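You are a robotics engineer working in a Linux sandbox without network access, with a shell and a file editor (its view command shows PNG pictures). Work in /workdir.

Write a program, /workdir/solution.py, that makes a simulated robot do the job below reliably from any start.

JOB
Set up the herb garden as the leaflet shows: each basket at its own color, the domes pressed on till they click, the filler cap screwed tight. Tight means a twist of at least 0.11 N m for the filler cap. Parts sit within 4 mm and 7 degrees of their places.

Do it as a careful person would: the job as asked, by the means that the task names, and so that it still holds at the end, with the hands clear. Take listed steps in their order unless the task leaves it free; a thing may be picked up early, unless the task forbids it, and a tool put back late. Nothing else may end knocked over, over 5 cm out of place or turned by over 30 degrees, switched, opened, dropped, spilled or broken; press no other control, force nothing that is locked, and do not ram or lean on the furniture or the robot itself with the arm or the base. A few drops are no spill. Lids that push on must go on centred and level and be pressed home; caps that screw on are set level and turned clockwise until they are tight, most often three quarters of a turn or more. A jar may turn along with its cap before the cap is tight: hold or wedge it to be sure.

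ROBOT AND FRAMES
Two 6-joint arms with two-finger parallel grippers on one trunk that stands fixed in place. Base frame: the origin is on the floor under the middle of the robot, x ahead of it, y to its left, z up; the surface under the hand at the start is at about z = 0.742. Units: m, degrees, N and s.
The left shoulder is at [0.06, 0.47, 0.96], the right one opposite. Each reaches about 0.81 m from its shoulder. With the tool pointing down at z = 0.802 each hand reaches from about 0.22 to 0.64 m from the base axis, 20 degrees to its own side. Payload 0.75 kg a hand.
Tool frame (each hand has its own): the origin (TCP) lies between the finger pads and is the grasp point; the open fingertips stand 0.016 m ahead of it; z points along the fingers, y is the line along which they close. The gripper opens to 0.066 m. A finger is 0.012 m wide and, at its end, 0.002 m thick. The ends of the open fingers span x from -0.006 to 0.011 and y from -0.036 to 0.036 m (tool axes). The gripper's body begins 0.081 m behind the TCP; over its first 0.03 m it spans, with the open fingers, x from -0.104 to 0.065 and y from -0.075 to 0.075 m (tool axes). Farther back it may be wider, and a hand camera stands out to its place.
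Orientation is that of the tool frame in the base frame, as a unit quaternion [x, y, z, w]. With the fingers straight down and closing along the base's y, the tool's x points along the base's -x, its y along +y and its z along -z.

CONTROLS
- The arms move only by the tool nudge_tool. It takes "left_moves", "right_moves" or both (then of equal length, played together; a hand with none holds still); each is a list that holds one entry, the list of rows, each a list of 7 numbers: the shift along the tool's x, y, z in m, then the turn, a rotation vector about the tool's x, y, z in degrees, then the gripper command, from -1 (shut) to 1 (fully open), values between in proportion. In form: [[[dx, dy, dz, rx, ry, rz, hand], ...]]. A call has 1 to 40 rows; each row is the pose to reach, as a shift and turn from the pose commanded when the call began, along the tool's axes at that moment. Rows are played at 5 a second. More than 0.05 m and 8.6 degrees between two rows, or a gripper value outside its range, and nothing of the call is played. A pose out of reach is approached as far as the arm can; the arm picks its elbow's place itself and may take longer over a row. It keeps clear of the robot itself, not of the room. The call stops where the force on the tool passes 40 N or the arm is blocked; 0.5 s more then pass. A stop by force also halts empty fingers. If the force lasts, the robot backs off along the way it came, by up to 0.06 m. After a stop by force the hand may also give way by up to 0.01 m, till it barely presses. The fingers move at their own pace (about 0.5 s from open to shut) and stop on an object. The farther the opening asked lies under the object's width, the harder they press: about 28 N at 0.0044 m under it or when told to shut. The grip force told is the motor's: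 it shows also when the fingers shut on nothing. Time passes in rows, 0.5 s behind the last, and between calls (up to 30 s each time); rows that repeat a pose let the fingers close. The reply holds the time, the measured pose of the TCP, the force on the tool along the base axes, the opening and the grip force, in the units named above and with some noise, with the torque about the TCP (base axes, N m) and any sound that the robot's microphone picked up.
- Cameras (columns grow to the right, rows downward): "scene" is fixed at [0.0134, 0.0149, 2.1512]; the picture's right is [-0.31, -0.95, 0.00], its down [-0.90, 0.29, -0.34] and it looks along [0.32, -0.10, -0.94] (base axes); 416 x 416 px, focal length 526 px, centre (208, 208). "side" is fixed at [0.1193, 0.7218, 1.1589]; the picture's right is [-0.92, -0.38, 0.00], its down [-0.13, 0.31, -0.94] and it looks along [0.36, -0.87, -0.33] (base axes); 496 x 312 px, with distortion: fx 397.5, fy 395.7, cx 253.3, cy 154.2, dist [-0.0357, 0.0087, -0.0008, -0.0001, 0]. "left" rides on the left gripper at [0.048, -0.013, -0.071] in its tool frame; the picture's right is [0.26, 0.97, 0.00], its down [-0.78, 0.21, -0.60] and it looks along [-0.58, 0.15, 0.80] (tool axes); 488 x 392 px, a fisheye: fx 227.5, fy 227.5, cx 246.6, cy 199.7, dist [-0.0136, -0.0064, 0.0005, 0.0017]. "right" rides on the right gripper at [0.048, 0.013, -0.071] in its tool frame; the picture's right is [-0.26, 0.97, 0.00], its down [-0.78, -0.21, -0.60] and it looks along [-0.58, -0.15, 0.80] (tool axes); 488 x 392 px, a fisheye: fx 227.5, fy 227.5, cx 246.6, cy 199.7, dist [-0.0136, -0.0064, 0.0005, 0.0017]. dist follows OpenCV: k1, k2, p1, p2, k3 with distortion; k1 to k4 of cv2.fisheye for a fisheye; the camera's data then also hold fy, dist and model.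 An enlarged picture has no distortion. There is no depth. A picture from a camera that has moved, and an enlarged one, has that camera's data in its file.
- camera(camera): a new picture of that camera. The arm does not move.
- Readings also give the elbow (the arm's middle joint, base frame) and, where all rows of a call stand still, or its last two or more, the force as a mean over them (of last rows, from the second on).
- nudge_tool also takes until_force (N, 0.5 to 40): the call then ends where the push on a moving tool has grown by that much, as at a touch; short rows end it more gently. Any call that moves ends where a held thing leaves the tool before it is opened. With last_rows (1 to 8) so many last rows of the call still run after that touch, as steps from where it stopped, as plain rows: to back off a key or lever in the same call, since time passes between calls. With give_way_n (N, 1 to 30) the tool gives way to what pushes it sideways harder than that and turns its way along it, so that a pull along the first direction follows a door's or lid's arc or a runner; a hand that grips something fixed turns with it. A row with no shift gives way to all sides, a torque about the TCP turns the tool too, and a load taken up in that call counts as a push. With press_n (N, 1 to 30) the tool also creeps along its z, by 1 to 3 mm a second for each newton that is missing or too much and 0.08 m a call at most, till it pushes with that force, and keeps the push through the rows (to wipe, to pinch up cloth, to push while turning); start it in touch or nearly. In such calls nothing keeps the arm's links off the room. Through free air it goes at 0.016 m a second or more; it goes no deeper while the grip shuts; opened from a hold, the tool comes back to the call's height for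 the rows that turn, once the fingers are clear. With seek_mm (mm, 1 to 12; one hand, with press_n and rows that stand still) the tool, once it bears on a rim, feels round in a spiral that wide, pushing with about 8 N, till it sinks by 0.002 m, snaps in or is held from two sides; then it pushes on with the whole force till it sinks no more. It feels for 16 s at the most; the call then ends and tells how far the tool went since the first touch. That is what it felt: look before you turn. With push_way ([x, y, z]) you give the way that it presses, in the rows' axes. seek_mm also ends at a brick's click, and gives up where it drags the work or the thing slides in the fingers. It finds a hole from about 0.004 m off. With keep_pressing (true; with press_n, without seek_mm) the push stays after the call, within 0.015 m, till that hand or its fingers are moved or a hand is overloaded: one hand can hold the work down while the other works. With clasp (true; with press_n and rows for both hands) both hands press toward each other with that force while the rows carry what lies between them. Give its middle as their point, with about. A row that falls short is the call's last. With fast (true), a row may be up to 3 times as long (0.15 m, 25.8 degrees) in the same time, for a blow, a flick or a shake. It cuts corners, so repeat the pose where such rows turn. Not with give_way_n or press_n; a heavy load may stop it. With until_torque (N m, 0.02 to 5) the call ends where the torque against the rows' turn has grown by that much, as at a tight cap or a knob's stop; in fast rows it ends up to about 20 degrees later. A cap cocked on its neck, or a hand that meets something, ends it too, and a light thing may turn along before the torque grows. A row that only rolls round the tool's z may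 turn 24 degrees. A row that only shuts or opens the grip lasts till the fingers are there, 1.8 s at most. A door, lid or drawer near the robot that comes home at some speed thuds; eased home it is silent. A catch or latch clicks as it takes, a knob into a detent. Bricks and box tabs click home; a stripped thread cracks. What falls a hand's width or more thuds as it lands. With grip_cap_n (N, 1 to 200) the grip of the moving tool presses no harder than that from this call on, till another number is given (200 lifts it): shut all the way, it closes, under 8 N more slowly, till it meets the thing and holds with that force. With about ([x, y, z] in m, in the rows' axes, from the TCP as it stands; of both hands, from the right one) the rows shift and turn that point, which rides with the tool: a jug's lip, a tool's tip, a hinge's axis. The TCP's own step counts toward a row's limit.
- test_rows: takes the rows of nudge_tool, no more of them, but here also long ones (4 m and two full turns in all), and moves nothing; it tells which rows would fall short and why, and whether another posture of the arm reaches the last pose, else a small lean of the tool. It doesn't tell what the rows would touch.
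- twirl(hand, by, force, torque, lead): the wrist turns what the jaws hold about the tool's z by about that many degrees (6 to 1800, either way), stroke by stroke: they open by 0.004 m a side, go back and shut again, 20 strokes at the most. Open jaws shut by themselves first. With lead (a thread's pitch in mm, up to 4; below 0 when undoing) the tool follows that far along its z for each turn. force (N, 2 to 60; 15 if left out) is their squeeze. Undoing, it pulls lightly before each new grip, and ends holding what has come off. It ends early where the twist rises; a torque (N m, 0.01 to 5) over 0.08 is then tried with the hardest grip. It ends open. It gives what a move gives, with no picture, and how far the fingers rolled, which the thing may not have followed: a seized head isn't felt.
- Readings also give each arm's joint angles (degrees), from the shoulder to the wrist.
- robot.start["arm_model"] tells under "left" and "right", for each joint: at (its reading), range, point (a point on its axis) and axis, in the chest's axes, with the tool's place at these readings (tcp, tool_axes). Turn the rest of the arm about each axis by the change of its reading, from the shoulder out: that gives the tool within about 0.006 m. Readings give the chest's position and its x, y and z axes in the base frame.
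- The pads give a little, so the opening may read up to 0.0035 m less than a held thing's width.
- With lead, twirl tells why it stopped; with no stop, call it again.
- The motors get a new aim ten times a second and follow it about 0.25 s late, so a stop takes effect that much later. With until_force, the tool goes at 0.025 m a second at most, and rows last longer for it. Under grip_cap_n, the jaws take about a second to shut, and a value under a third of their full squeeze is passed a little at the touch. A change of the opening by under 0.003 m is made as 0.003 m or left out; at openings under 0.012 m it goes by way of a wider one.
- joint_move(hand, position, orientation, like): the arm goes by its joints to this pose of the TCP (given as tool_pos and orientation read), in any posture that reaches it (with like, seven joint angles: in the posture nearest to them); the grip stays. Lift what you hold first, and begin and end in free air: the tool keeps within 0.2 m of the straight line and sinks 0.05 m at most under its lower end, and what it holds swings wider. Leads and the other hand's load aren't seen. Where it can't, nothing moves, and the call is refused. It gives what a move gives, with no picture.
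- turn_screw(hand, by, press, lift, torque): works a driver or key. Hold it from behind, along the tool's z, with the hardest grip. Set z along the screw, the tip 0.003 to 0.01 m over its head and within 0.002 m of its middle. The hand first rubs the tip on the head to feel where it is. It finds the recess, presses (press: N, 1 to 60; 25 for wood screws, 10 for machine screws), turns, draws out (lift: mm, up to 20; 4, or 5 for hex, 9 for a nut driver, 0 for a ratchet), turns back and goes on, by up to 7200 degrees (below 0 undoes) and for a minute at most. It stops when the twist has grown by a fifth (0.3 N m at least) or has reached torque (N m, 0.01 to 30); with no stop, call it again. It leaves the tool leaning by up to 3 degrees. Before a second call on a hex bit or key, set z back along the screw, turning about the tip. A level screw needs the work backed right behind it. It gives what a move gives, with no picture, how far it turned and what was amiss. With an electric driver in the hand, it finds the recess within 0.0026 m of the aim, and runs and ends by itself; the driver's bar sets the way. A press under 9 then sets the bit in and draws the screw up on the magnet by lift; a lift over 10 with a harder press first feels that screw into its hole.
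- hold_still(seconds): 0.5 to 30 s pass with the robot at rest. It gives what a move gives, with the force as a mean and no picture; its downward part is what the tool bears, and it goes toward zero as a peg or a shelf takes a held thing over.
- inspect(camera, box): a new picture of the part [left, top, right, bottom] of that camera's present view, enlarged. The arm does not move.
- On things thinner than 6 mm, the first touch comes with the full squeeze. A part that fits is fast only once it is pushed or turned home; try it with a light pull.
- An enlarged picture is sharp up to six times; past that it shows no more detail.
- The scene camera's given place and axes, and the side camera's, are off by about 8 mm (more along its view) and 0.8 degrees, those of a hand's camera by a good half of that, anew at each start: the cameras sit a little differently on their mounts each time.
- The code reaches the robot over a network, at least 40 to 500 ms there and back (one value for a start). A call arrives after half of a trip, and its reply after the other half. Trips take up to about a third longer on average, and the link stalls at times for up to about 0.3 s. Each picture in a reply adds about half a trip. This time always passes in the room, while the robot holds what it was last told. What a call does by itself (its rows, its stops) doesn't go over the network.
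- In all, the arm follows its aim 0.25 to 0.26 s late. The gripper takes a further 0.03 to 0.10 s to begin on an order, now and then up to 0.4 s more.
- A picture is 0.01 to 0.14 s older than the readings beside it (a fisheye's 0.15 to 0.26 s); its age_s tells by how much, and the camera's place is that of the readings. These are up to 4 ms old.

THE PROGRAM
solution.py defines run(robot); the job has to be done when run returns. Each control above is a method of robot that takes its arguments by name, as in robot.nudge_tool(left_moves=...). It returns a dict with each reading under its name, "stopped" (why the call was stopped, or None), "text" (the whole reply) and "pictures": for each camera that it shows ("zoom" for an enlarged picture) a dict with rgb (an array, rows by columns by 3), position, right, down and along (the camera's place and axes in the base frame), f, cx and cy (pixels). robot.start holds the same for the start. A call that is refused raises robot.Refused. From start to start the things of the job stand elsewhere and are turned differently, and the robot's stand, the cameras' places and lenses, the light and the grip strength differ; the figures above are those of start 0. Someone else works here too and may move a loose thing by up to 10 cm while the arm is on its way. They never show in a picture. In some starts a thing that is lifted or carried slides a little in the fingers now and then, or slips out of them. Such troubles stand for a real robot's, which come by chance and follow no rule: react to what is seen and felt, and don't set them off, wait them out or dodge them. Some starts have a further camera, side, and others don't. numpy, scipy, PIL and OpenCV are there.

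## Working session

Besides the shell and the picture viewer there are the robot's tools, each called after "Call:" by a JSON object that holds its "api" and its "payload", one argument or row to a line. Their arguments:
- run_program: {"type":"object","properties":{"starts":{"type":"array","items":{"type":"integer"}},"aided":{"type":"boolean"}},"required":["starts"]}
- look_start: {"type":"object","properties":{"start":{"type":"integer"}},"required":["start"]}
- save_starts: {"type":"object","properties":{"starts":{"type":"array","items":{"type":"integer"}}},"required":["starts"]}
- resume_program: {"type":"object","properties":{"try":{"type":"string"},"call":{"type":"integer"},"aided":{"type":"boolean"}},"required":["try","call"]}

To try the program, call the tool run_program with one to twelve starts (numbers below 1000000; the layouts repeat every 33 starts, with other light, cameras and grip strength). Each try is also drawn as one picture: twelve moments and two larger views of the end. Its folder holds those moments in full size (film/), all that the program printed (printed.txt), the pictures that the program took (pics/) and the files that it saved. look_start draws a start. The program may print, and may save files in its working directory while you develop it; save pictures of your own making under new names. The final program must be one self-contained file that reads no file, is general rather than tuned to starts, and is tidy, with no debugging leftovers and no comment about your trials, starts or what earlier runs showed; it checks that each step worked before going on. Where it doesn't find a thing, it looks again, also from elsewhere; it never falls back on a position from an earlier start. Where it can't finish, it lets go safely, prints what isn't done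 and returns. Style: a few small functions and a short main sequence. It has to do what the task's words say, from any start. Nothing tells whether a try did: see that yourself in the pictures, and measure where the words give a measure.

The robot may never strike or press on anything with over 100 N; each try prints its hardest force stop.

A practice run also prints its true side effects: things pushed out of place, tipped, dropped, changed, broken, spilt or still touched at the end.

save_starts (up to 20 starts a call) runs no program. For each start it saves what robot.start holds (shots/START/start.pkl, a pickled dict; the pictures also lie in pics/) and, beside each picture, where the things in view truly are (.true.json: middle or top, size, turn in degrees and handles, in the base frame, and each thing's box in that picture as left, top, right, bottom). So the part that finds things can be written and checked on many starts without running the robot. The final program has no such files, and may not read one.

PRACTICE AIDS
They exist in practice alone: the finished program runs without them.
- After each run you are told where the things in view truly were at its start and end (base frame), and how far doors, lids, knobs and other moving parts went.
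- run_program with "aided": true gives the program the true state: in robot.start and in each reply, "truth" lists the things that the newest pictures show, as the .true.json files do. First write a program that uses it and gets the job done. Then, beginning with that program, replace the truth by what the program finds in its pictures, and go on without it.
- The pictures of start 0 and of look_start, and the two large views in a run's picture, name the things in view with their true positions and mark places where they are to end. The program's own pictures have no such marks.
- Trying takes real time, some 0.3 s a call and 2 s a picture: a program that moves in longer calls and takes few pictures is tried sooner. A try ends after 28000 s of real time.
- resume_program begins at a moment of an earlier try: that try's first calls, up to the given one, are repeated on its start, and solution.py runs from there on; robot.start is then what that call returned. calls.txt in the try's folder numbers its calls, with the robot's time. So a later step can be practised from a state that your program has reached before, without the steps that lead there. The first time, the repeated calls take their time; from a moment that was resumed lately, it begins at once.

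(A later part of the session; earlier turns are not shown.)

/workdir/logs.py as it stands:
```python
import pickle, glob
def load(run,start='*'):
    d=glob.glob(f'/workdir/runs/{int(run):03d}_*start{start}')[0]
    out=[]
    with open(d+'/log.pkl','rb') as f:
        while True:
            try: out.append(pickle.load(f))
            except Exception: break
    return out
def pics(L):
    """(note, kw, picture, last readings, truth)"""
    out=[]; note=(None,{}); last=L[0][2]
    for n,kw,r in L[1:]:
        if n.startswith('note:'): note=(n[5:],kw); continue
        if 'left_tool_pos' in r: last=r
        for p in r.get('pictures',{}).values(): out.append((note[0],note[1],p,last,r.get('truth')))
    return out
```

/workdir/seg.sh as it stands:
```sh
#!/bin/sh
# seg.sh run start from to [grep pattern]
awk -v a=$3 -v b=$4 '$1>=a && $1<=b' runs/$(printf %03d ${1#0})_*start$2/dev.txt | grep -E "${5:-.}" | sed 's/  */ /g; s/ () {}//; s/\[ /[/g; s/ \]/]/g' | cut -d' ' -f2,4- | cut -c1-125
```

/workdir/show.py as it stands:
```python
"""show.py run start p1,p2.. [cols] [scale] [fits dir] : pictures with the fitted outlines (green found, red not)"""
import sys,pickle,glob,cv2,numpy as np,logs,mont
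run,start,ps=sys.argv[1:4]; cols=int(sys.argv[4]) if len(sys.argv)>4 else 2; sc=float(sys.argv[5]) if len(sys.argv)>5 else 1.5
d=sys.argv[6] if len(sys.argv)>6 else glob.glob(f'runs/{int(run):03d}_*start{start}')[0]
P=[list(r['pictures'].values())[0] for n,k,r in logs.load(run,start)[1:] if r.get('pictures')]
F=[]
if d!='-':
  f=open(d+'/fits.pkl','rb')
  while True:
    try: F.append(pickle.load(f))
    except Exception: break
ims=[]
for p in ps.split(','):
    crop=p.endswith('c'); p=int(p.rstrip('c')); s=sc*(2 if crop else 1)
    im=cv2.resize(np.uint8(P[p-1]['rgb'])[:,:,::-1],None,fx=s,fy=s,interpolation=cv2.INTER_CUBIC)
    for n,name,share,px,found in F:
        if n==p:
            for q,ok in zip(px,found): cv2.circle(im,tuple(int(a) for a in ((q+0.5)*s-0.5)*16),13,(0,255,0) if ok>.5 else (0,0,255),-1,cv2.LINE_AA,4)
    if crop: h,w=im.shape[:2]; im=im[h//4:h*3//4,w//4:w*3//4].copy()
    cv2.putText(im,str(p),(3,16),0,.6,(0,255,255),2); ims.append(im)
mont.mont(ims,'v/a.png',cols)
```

View /workdir/v/a.png

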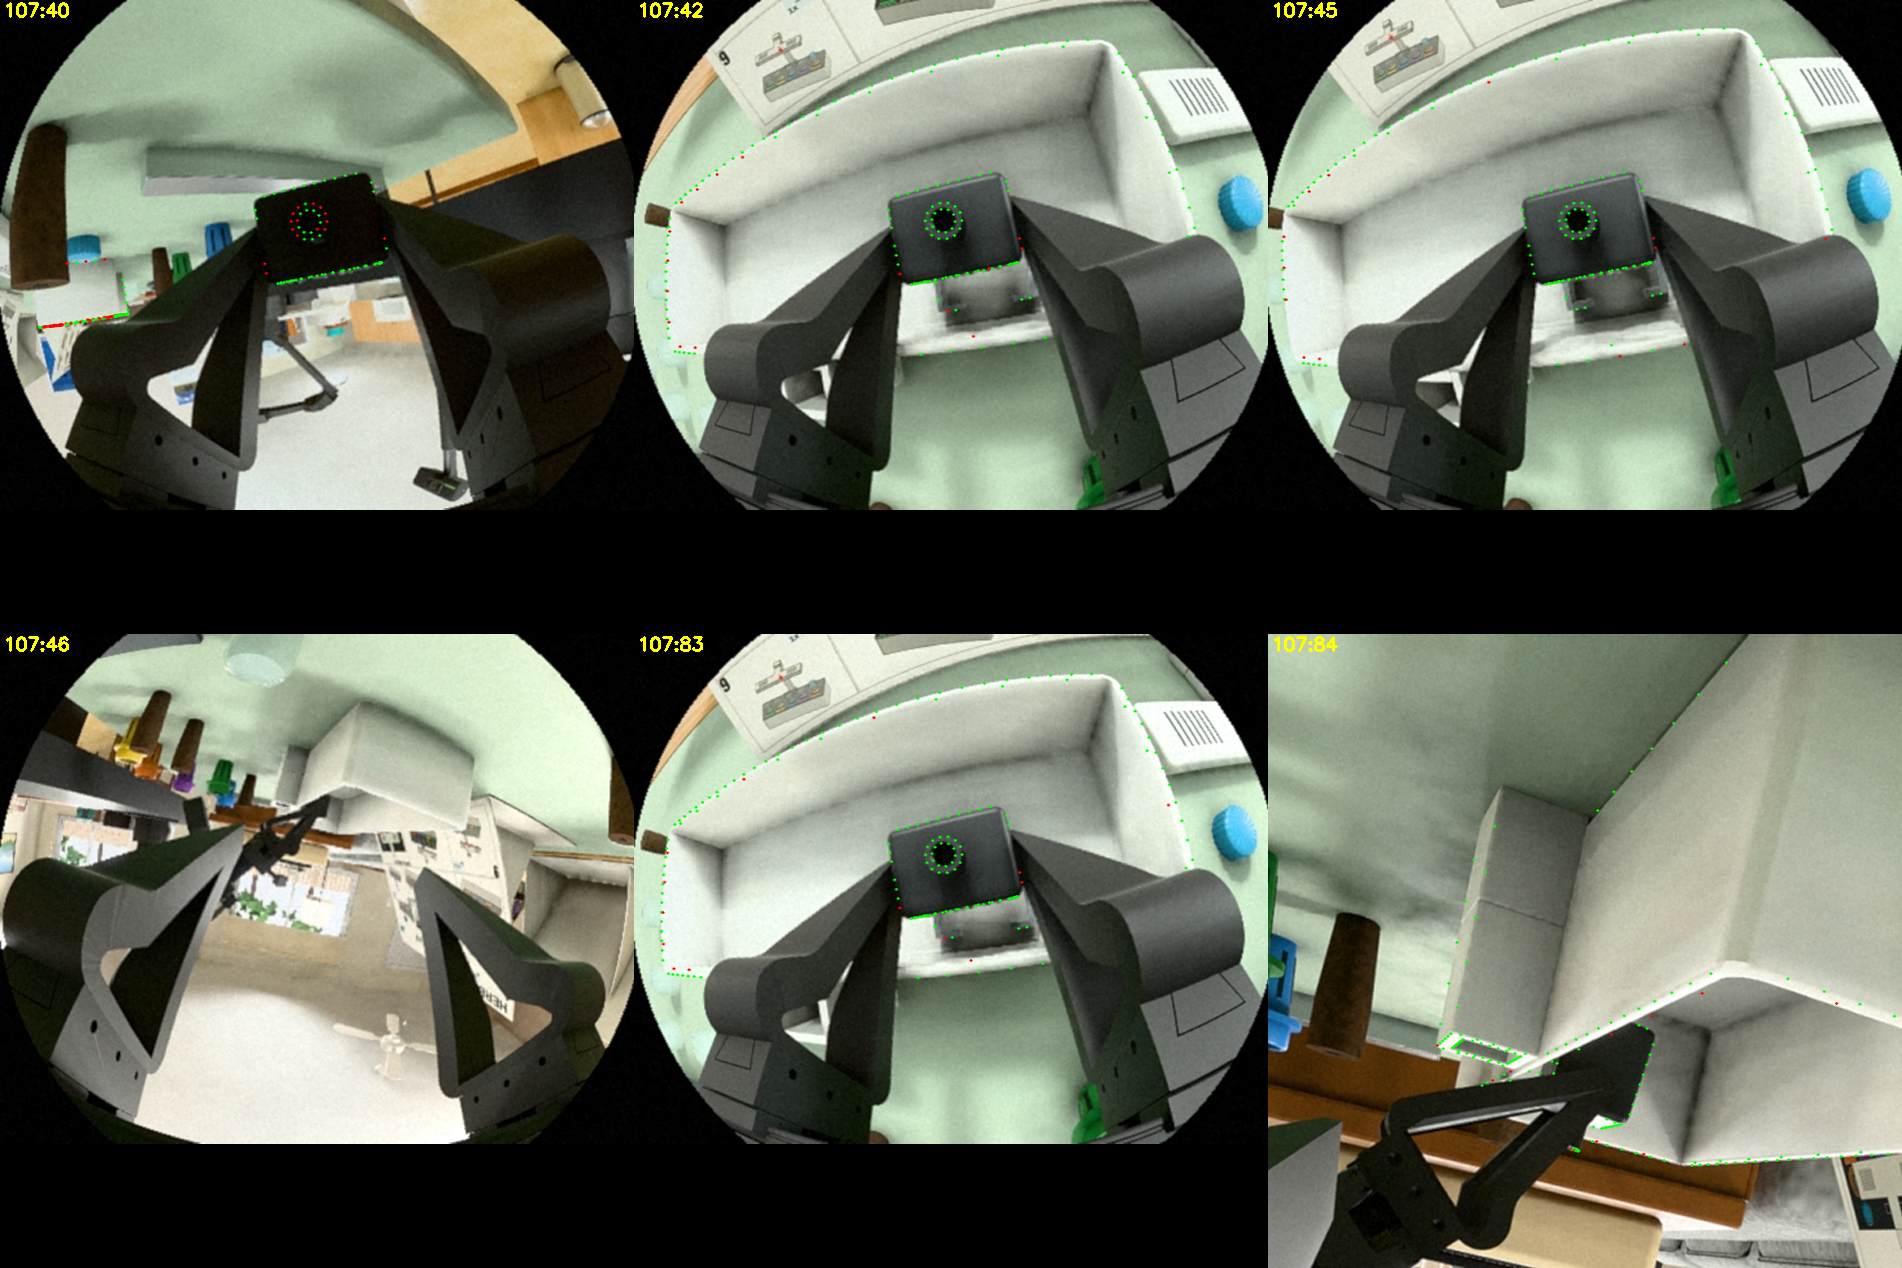

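```bash
cd /workdir && ./seg.sh 046 107 80 92 "line|travel|TROU" | cut -c1-150; cat src/b_shape.py | head -75; ./seg.sh 046 114 585 610 "line|travel|TROU|LOWER|fit left dome" | cut -c1-150; python3 shw.py 4 1 46:114:169,180,181,193,198,199,224,230,253,255
```

```text
80 p40 travel right [0.51 -0.05 0.82] miss [-2.41 -1.57 -2.26] q [55. 52. 62. -44. 56. -89.]
82 p41 line right miss [7.55 -0.5 11.22] [-1.46 -1.06 1.8] F [1.5, 4.2, 12.6] w 39.3 (None,)
84 p42 line right miss [7.51 -0.38 11.46] [-1.35 -1.06 1.85] F [3.2, 0.4, 14.3] w 39.3 (None,)
86 p43 line right miss [7.68 -0.44 11.5] [-1.13 -0.99 1.65] F [3.5, 0.6, 15.9] w 39.3 (None,)
88 p44 line right miss [7.82 -0.57 18.2] [-0.98 -1.17 1.59] F [-1.7, -5.4, 23.3] w 39.3 (0,)
89 p44 line right miss [13.86 3.63 20.84] [-0.33 -2.51 1.96] F [14.3, 12.3, 17.8] w 39.0 (0,)
90 p44 line right miss [12.45 2.77 20.56] [-0.07 -2.11 2.05] F [5.0, -2.6, 18.4] w 39.0 (0,)
91 p44 line right miss [9.81 -0.41 19.27] [0.22 -1.51 0.8] F [-4.5, -10.5, 22.3] w 39.3 (0,)


# ---------------------------------------------------------------- shapes

class Solid:
    """Convex body, given by its corners in mm."""

    def __init__(self, corners):
        self.corners = np.asarray(corners, float) * MM
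        self.planes = np.unique(ConvexHull(self.corners).equations.round(6), axis=0)
        self.middle = (self.corners.max(0) + self.corners.min(0)) / 2
        self.radius = np.linalg.norm(self.corners - self.middle, axis=1).max()

    def distance(self, points):
        return (points @ self.planes[:, :3].T + self.planes[:, 3]).max(-1)

    def hides(self, points, eye, margin):
        """Which points cannot be seen from the eye, with the body grown by the margin."""
        sight = self.middle - eye
        if sight @ sight - (unit(points - eye) @ sight).max(initial=0) ** 2 > (self.radius + margin) ** 2:
            return False
        start = points @ self.planes[:, :3].T + self.planes[:, 3] - margin
        rate = (eye - points) @ self.planes[:, :3].T
        meet = -start / np.where(np.abs(rate) < 1e-12, 1e-12, rate)
        enter = np.where(rate < 0, meet, 0).max(1)
        leave = np.where(rate >= 0, meet, 1).min(1)
        return np.maximum(enter, 0) < np.minimum(leave, 1)


def box(x0, x1, y0, y1, z0, z1):
    return Solid([(x, y, z) for x in (x0, x1) for y in (y0, y1) for z in (z0, z1)])


def cone(*profile, at=(0, 0)):
    """A round body, from its radii and their heights in turn."""
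    return Solid([(at[0] + r * np.cos(a), at[1] + r * np.sin(a), z)
                  for r, z in zip(profile[::2], profile[1::2]) for a in np.arange(16) * np.pi / 8])


def spokes(count):
    a = (np.arange(count) + 0.5) * 2 * np.pi / count
    return np.column_stack([np.cos(a), np.sin(a), 0 * a])


class Shape:
    """A part's bodies and the edges that it shows in a picture; sizes are given in mm.

    Each edge point has a tangent and an outward direction. Its step tells whether the picture
    gets darker (-1) or brighter (+1) outward, or 0 where that depends on the background; it is doubled
    for an edge that shows only in some lights.
    """

    def __init__(self, *solids):
        self.solids, self.sides, self.shoulders = list(solids), [], []
        self.edges = np.zeros((0, 10))

    def add(self, points, tangents, outward, step):
        columns = [np.broadcast_to(c, (len(points), 3)) for c in (points * MM, tangents, outward)]
        self.edges = np.vstack([self.edges, np.column_stack(columns + [np.full(len(points), step)])])

    def line(self, a, b, count, outward=Z, step=0):
        a, b = np.array(a, float), np.array(b, float)
        self.add(a + (np.arange(count)[:, None] + 0.5) / count * (b - a), unit(b - a), outward, step)

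    def frame(self, x0, x1, y0, y1, z, counts, step=0, gap=0):
        self.line((x0 + gap, y0, z), (x1 - gap, y0, z), counts[0], -Y, step)
        self.line((x0 + gap, y1, z), (x1 - gap, y1, z), counts[0], Y, step)
        self.line((x0, y0 + gap, z), (x0, y1 - gap, z), counts[1], -X, step)
        self.line((x1, y0 + gap, z), (x1, y1 - gap, z), counts[1], X, step)

    def circle(self, r, z, count, x=0, y=0, step=0):
        out = spokes(count)
        self.add(out * r + (x, y, z), np.cross(Z, out), out, step)

    def side(self, a, ra, b, rb, count):
585 p247 line left miss [2.75 4.19 10.79] [0.85 1.25 1.5] F [-0.4, 8.6, 25.2] w 33.0 (None,)
586 p248 fit left dome 0.71 101 m 1.13 [0. 0.1 0. 0.1 -0. 0.]
587 p249 LOWER 15 beside 4.6 above 26.1 [-3.1 3.3 26.1 -1.2 0.9 1.6] ()
588 p249 line left miss [2.37 4.37 10.9] [0.76 1.33 1.8] F [1.7, 7.7, 27.1] w 32.9 (None,)
589 p250 fit left dome 0.77 101 m 1.10 [0.2 -0.1 -0.4 -0.1 0.1 0.]
590 p251 LOWER 15 beside 4.4 above 26.0 [-3. 3. 26. -1.4 1. 1.9] ()
591 p251 line left miss [2.25 4.14 10.67] [0.63 1.53 1.88] F [1.6, 8.1, 30.9] w 32.9 (None,)
592 p252 fit left dome 0.77 91 m 1.17 [0.1 0.1 -0. -0.1 -0.2 -0.]
593 p253 LOWER 15 beside 4.3 above 26.1 [-3. 3. 26.1 -1.5 0.8 1.9] ()
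594 p253 TROUBLE stopped in row 5 (left hand): the force on the tool passed its limit at 45 N (the readings are from after th
597 p253 TROUBLE stopped in row 14 (left hand): the force on the tool passed its limit at 40 N (the readings are from after t
600 p253 travel left [0.37 0.42 0.8] miss [-1.16 -5.69 -9.57] q [-13. 32. 105. 7. 72. 6.]
601 p254 fit left dome 0.79 86 m 1.03 [-0.5 0.7 0.9 -0.3 -0.6 -0.]
603 p255 TROUBLE stopped in row 6 (left hand): the force on the tool passed its limit at 53 N (the readings are from after th
606 p255 travel left [0.37 0.42 0.8] miss [-1.52 -9.61 -8.29] q [-13. 32. 105. 6. 72. 6.]
607 p256 fit left dome 0.77 101 m 1.09 [0. 2.4 1.3 5.1 -0.2 0.9]
609 p257 TROUBLE stopped in row 6 (left hand): the force on the tool passed its limit at 56 N (the readings are from after th
```

View /workdir/v/a.png

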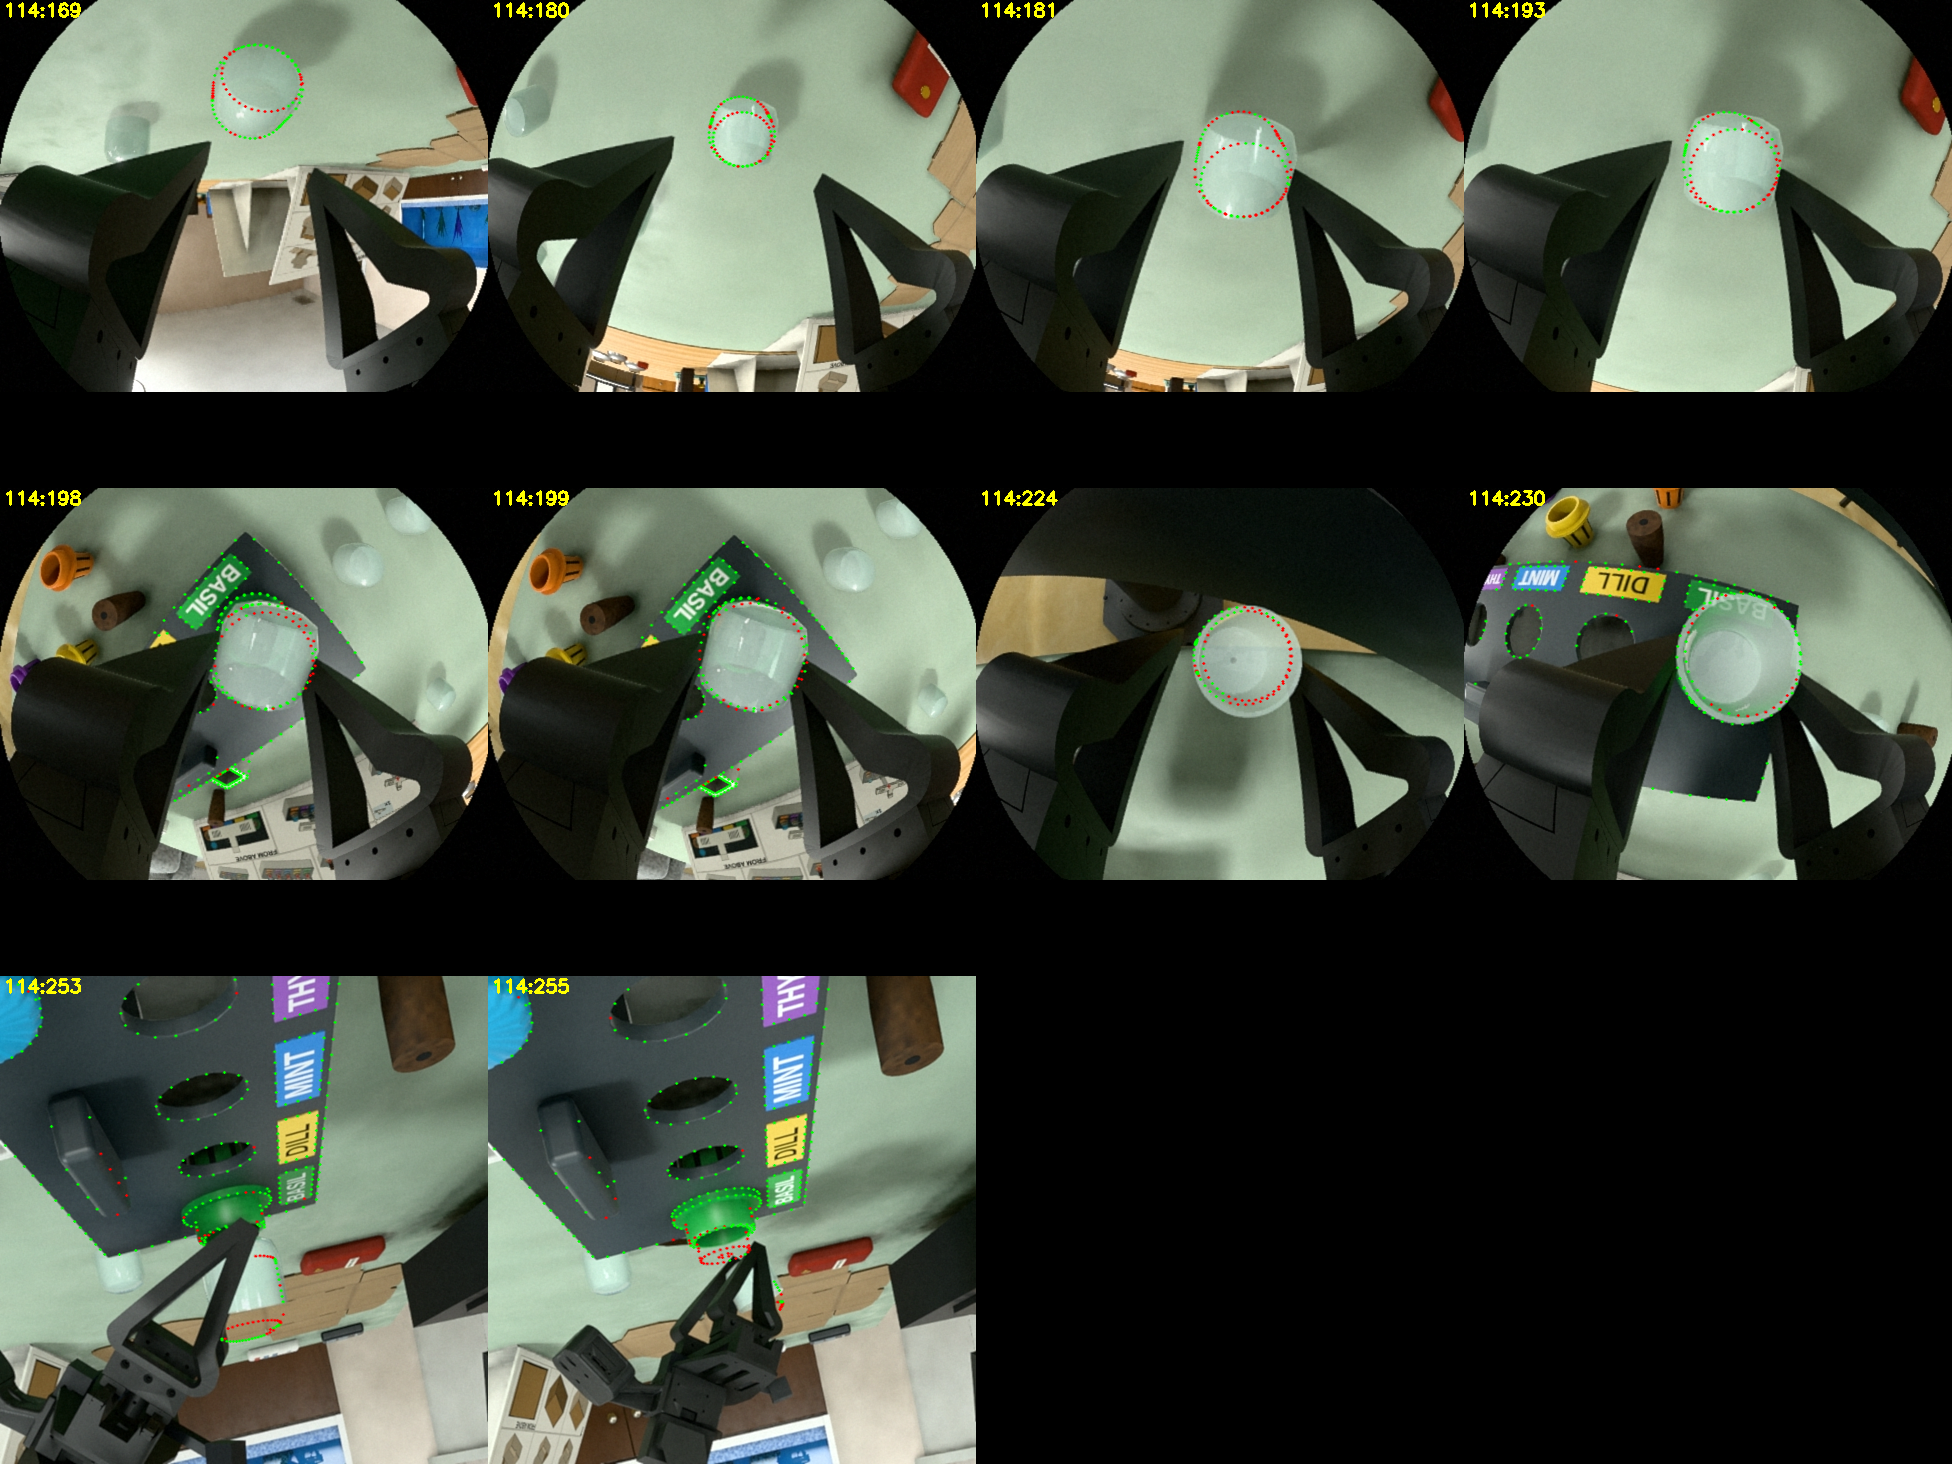

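```bash
cd /workdir && grep -B14 "at 263 N (the" runs/046_start114/dev.txt | grep -vE "fit .* (tank|deck|basket|cap|sponge)|stops so far" | sed -E 's/ +/ /g' | cut -c1-150 | head -12; ./seg.sh 046 114 682 700 "line|travel|TROU|LOWER|fit left post" | cut -c1-140;  f() { grep -E "TOPPLE|PLAN|TROUBLE|AXIS|PLACED" runs/046_start$1/dev.txt | grep -v "laid down" | sed -E 's/ +/ /g; s/\(the read.*//; s/000000+[0-9]//' | cut -c1-110; }; echo; f 110 | head -22; echo; f 99 | head -32
```

```text
1025 1994 p464 LOWER 40 beside 1.0 above 40.9 [-0.8 -0.8 40.9 0.1 0.2 -0.2] ()
1025 1994 p464 TROUBLE it has shifted too far in the fingers
1028 2005 p464 travel left [0.35 0.42 0.79] miss [0.53 0.15 0.73] q [ -9. 30. 110. 1. 70. -5.]
1029 2005 p465 fit left post 0.97 57 m 1.52 [ 0.3 -0.6 0.2 1.2 0.3 0.5]
1030 2005 p466 fit right post 0.95 68 m 1.26 [-0.1 -0.9 -0.4 0.8 0.1 -0.2]
1031 2008 p466 TEXT stopped in row 5 (left hand): the force on the tool passed its limit at 263 N (the readings are from after the stop); the commande
1031 2008 p466 TROUBLE stopped in row 5 (left hand): the force on the tool passed its limit at 263 N (the readings are from after the stop); the comma
683 p285 travel right [0.21 -0.58 1.08] miss [-0.28 1.98 -1.83] q [-37. -33. 117. 3. 95. -0.]
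684 p285 travel left [0.32 -0.03 0.81] miss [-12.18 -6.78 -1.36] q [-72. 46. 70. 28. 57. -80.]
685 p286 fit left post 0.80 51 m 1.06 [0.4 0.4 2.1 0.6 -0.9 0.1]
686 p286 line left miss [-3.27 -0.58 -0.37] [0.12 -0.11 -0.54] F [-0.6, -0.6, 1.9] w 31.6 ()
687 p286 line left miss [-2.62 -1.53 1.33] [-0.24 -0.21 -0.11] F [-1.8, 5.0, 2.7] w 31.6 0
688 p287 fit left post 0.94 73 m 1.37 [0.3 0.1 0.1 1. 0.1 -0.2]
691 p288 fit left post 0.93 50 m 1.43 [-1.5 0.7 -0.1 0.4 0.5 0.9]
692 p288 travel left [0.53 0.08 0.94] miss [-2.61 -2.42 1.95] q [-58. 44. 70. 80. 64. 75.]
693 p289 fit left post 0.97 56 m 1.37 [0. 0.4 -0. -0.1 0.2 0.7]
694 p289 travel right [0.56 -0.23 0.92] miss [-0.38 -3.71 -0.06] q [7. 41. 73. 65. 74. -108.]
696 p291 fit left post 0.90 56 m 1.40 [-0. 0.1 -0. -0.1 0.2 1.3]
698 p292 line left miss [-0.27 -1.35 0.08] [-0.13 0.1 -0.14] F [2.2, -1.6, 1.8] w 21.0 (None,)
699 p293 fit left post 0.97 56 m 1.51 [-0. 0.1 0. -0.1 0.1 0.2]
700 p294 LOWER 44 beside 1.3 above 45.2 [-6.1 -10.5 42.3 9. -7. -0.2] ()
700 p294 TROUBLE it has shifted too far in the fingers

 37 79 p19 TOPPLE pump [ 0.4 -0.08 0.75] [0.37 0.93 0. ]
 69 128 p36 AXIS [0.38 0.92 0. ]
 69 128 p36 PLAN pump [ 0.4 -0.1] right tilt 0 width 0.03 stop [ 0.27 -0.05]
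 83 178 p41 PLAN pump [ 0.27 -0.05] left tilt 0 width 0.03 stop [0.39 0.12]
 102 243 p48 PLAN pump [0.39 0.13] left tilt -40 width 0.03 stop [0.39 0.15]
 116 300 p53 PLAN pump [0.39 0.15] left tilt 9 width 0.04 stop None
 142 337 p63 PLACED pump [-0.2 0.2 -0.1 -0. -0. 0.1]
 142 337 p63 PLAN deck [0.28 0.3 ] left tilt -20 width 0.012 stop None
 171 377 p77 PLACED deck [-0.2 -0.3 0.5 -0.1 -0. 0.2]
 171 377 p77 TOPPLE filler cap [ 0.49 -0.16 0.75] [-0.5 -0.87 0. ]
 206 428 p95 AXIS [0.5 0.86 0. ]
 206 428 p95 PLAN filler cap [ 0.49 -0.16] right tilt 0 width 0.033 stop [ 0.37 -0.1 ]
 224 466 p102 PLAN filler cap [ 0.37 -0.1 ] left tilt -42 width 0.033 stop None
 384 631 p194 TROUBLE it does not go in
 408 657 p208 AXIS [ 0. -0. 1.]
 408 657 p208 PLAN filler cap [0.37 0.15] left tilt -30 width 0.033 stop None
 539 795 p281 TROUBLE it does not go in
 563 824 p295 AXIS [ 0. -0. 1.]
 563 824 p295 PLAN filler cap [0.31 0.43] left tilt -40 width 0.033 stop None
 720 995 p386 TROUBLE it does not go in
 744 1024 p400 AXIS [ 0. -0. 1.]
 744 1024 p400 PLAN filler cap [0.32 0.43] left tilt 30 width 0.033 stop None

 37 90 p19 TOPPLE pump [ 0.36 -0.3 0.76] [ 0.59 -0.8 0. ]
 69 144 p36 AXIS [ 0.58 -0.82 0. ]
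 69 144 p36 PLAN pump [ 0.35 -0.29] right tilt 60 width 0.04 stop None
 74 186 p38 TROUBLE it is not between the fingers
 90 207 p50 AXIS [ 0.59 -0.81 -0. ]
 90 207 p50 PLAN pump [ 0.35 -0.29] right tilt -45 width 0.01 stop None
 104 265 p57 TROUBLE it or its place does not show
 129 308 p71 AXIS [ 0.68 -0.74 0. ]
 129 308 p71 PLAN pump [ 0.35 -0.29] right tilt -0 width 0.04 stop [ 0.44 -0.48]
 143 368 p76 PLAN pump [ 0.44 -0.47] right tilt 50 width 0.04 stop None
 166 424 p84 PLACED pump [ 0.3 -0.5 -0.5 0.1 0.1 0.3]
 166 424 p84 PLAN deck [0.38 0.16] left tilt 0 width 0.012 stop [0.37 0.02]
 181 463 p89 PLAN deck [0.37 0.02] right tilt 7 width 0.012 stop None
 226 545 p112 PLACED deck [ 0.4 0.2 0.1 -0. -0. -0. ]
 226 545 p112 TOPPLE filler cap [ 0.36 -0.44 0.76] [0.58 0.81 0. ]
 259 603 p129 AXIS [0.62 0.78 0. ]
 259 603 p129 PLAN filler cap [ 0.33 -0.43] right tilt 0 width 0.033 stop [ 0.41 -0.43]
 273 649 p134 PLAN filler cap [ 0.42 -0.43] right tilt -41 width 0.033 stop None
 356 853 p151 TROUBLE stopped in row 7 (right hand): the held thing left the tool; the commanded pose is now t
 365 869 p154 AXIS [-0. -0. 1.]
 377 896 p157 PLACED filler cap [-0.1 0.2 -5.6 0.1 -0.2 0. ]
 380 903 p159 TOPPLE green basket [ 0.26 -0.38 0.76] [0.94 0.23 0.23]
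 386 917 p161 TROUBLE the fingers did not close on it
 403 929 p172 AXIS [-0. -0. 1.]
 403 929 p172 PLAN green basket [ 0.22 -0.35] right tilt -10 width 0.031 stop None
 422 972 p180 PLACED green basket [-1.1 0.2 0.1 0.1 -0.1 0. ]
 422 972 p180 TOPPLE sponge [ 0.34 -0.14 0.76] [0.4 0.92 0.07]
 455 1040 p197 AXIS [0.41 0.91 0.07]
 455 1040 p197 PLAN sponge [ 0.33 -0.17] left tilt 46 width 0.0236 stop None
 477 1093 p206 PLACED sponge [-0.1 1.1 -0.4 1.8 -0. 0.5]
 477 1093 p206 TOPPLE dome [0.51 0.27 0.77] [ 0.6 -0.8 0. ]
 509 1146 p223 AXIS [ 0.58 -0.81 0. ]
```

```bash
cd /workdir && python3 - <<'E'
import logs,numpy as np
np.set_printoptions(precision=3,suppress=True,linewidth=200)
L=logs.load(46,114)
for n in (1028,1031):
    nm,kw,r=L[n]; print(n,nm,np.array(kw['left_moves'][0])[-7:]); print([l for l in r['text'].split('\n') if l.startswith(('left','stop'))])
E
grep -E "TOPPLE|PLAN|TROUBLE|AXIS|PLACED" runs/046_start99/dev.txt | grep -v "laid down" | sed -E 's/ +/ /g; s/\(the read.*//; s/000000+[0-9]//' | cut -c1-110 | sed -n 33,48p;  python3 shw.py 4 1 46:114:465,466,293,294 46:110:95,103,110,210,212
```

```text
1028 nudge_tool [[ 0.081  0.386 -0.067  3.89  90.175 16.595 -1.   ]
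 [ 0.118  0.384 -0.049  4.256 90.196 16.96  -1.   ]
 [ 0.153  0.38  -0.031  4.774 90.284 17.073 -1.   ]
 [ 0.19   0.378 -0.013  5.139 90.326 17.33  -1.   ]
 [ 0.214  0.376 -0.001  5.383 90.359 17.47  -1.   ]
 [ 0.226  0.375  0.005  5.504 90.373 17.531 -1.   ]
 [ 0.226  0.375  0.005  5.504 90.373 17.531 -1.   ]]
['left_tool_pos: [0.3551, 0.4279, 0.7885]', 'left_orientation: [0.038, 0.966, 0.039, -0.251]', 'left_wrist_force: [2.3, 1.0, 12.5]', 'left_torque: [-0.07, 0.22, 0.02]', 'left_grip_width: 0.021', 'left_grasp_force: 25.8', 'left_joint angles: [8.8, 29.9, 0.0, 109.6, -1.2, 70.0, 4.9]', 'left_elbow: [0.259, 0.439, 1.1901]', "left joints allow a turn about the tool's z of: [180.0, -170.0]", 'stops so far: 11, the hardest at 59 N']
1031 nudge_tool [[-0.002 -0.001  0.004 -0.266  0.027 -0.033 -1.   ]
 [-0.01  -0.002  0.007 -0.228 -0.765 -0.028 -1.   ]
 [-0.017 -0.003  0.018 -0.267 -0.864  0.001 -1.   ]
 [-0.02  -0.003  0.024 -0.288 -0.894  0.015 -1.   ]
 [-0.02  -0.003  0.024 -0.288 -0.894  0.015 -1.   ]]
['left_tool_pos: [0.3492, 0.4389, 0.7716]', 'left_orientation: [0.036, 0.963, 0.046, -0.264]', 'left_wrist_force: [0.2, -0.1, -5.1]', 'left_torque: [-0.06, -0.2, 0.02]', 'left_grip_width: 0.0175', 'left_grasp_force: 26.6', 'left_joint angles: [7.6, 32.6, 0.0, 110.0, -2.4, 68.5, 4.8]', 'left_elbow: [0.2699, 0.4421, 1.1811]', "left joints allow a turn about the tool's z of: [180.0, -170.0]", 'stops so far: 12, the hardest at 263 N', 'stopped in row 5 (left hand): the force on the tool passed its limit at 263 N (the readings are from after the stop); the commanded pose is now the measured one']
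 509 1146 p223 PLAN dome [0.5 0.28] left tilt 0 width 0.038 stop [0.42 0.08]
 525 1195 p229 PLAN dome [0.42 0.07] left tilt -50 width 0.038 stop None
 527 1203 p230 TROUBLE it is not where it was
 541 1214 p241 AXIS [-0. 0. 1.]
 541 1214 p241 PLAN dome [0.38 0.06] right tilt 20 width 0.038 stop None
 585 1301 p261 TROUBLE it has shifted too far in the fingers
 592 1319 p262 TROUBLE stopped in row 6 (right hand): the force on the tool passed its limit at 54 N 
 599 1332 p263 TROUBLE stopped in row 7 (right hand): the force on the tool passed its limit at 44 N 
 606 1343 p264 TROUBLE stopped in row 7 (right hand): the force on the tool passed its limit at 45 N 
 613 1355 p265 TROUBLE stopped in row 7 (right hand): the force on the tool passed its limit at 44 N 
 620 1366 p266 TROUBLE stopped in row 6 (right hand): the force on the tool passed its limit at 40 N 
 627 1379 p267 TROUBLE stopped in row 7 (right hand): the force on the tool passed its limit at 40 N 
 634 1391 p268 TROUBLE stopped in row 7 (right hand): the force on the tool passed its limit at 46 N 
 641 1403 p269 TROUBLE stopped in row 7 (right hand): the force on the tool passed its limit at 47 N 
 641 1403 p269 TROUBLE the dome could not be fitted
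 648 1415 p270 TROUBLE stopped in row 7 (right hand): the force on the tool passed its limit at 46 N 
```

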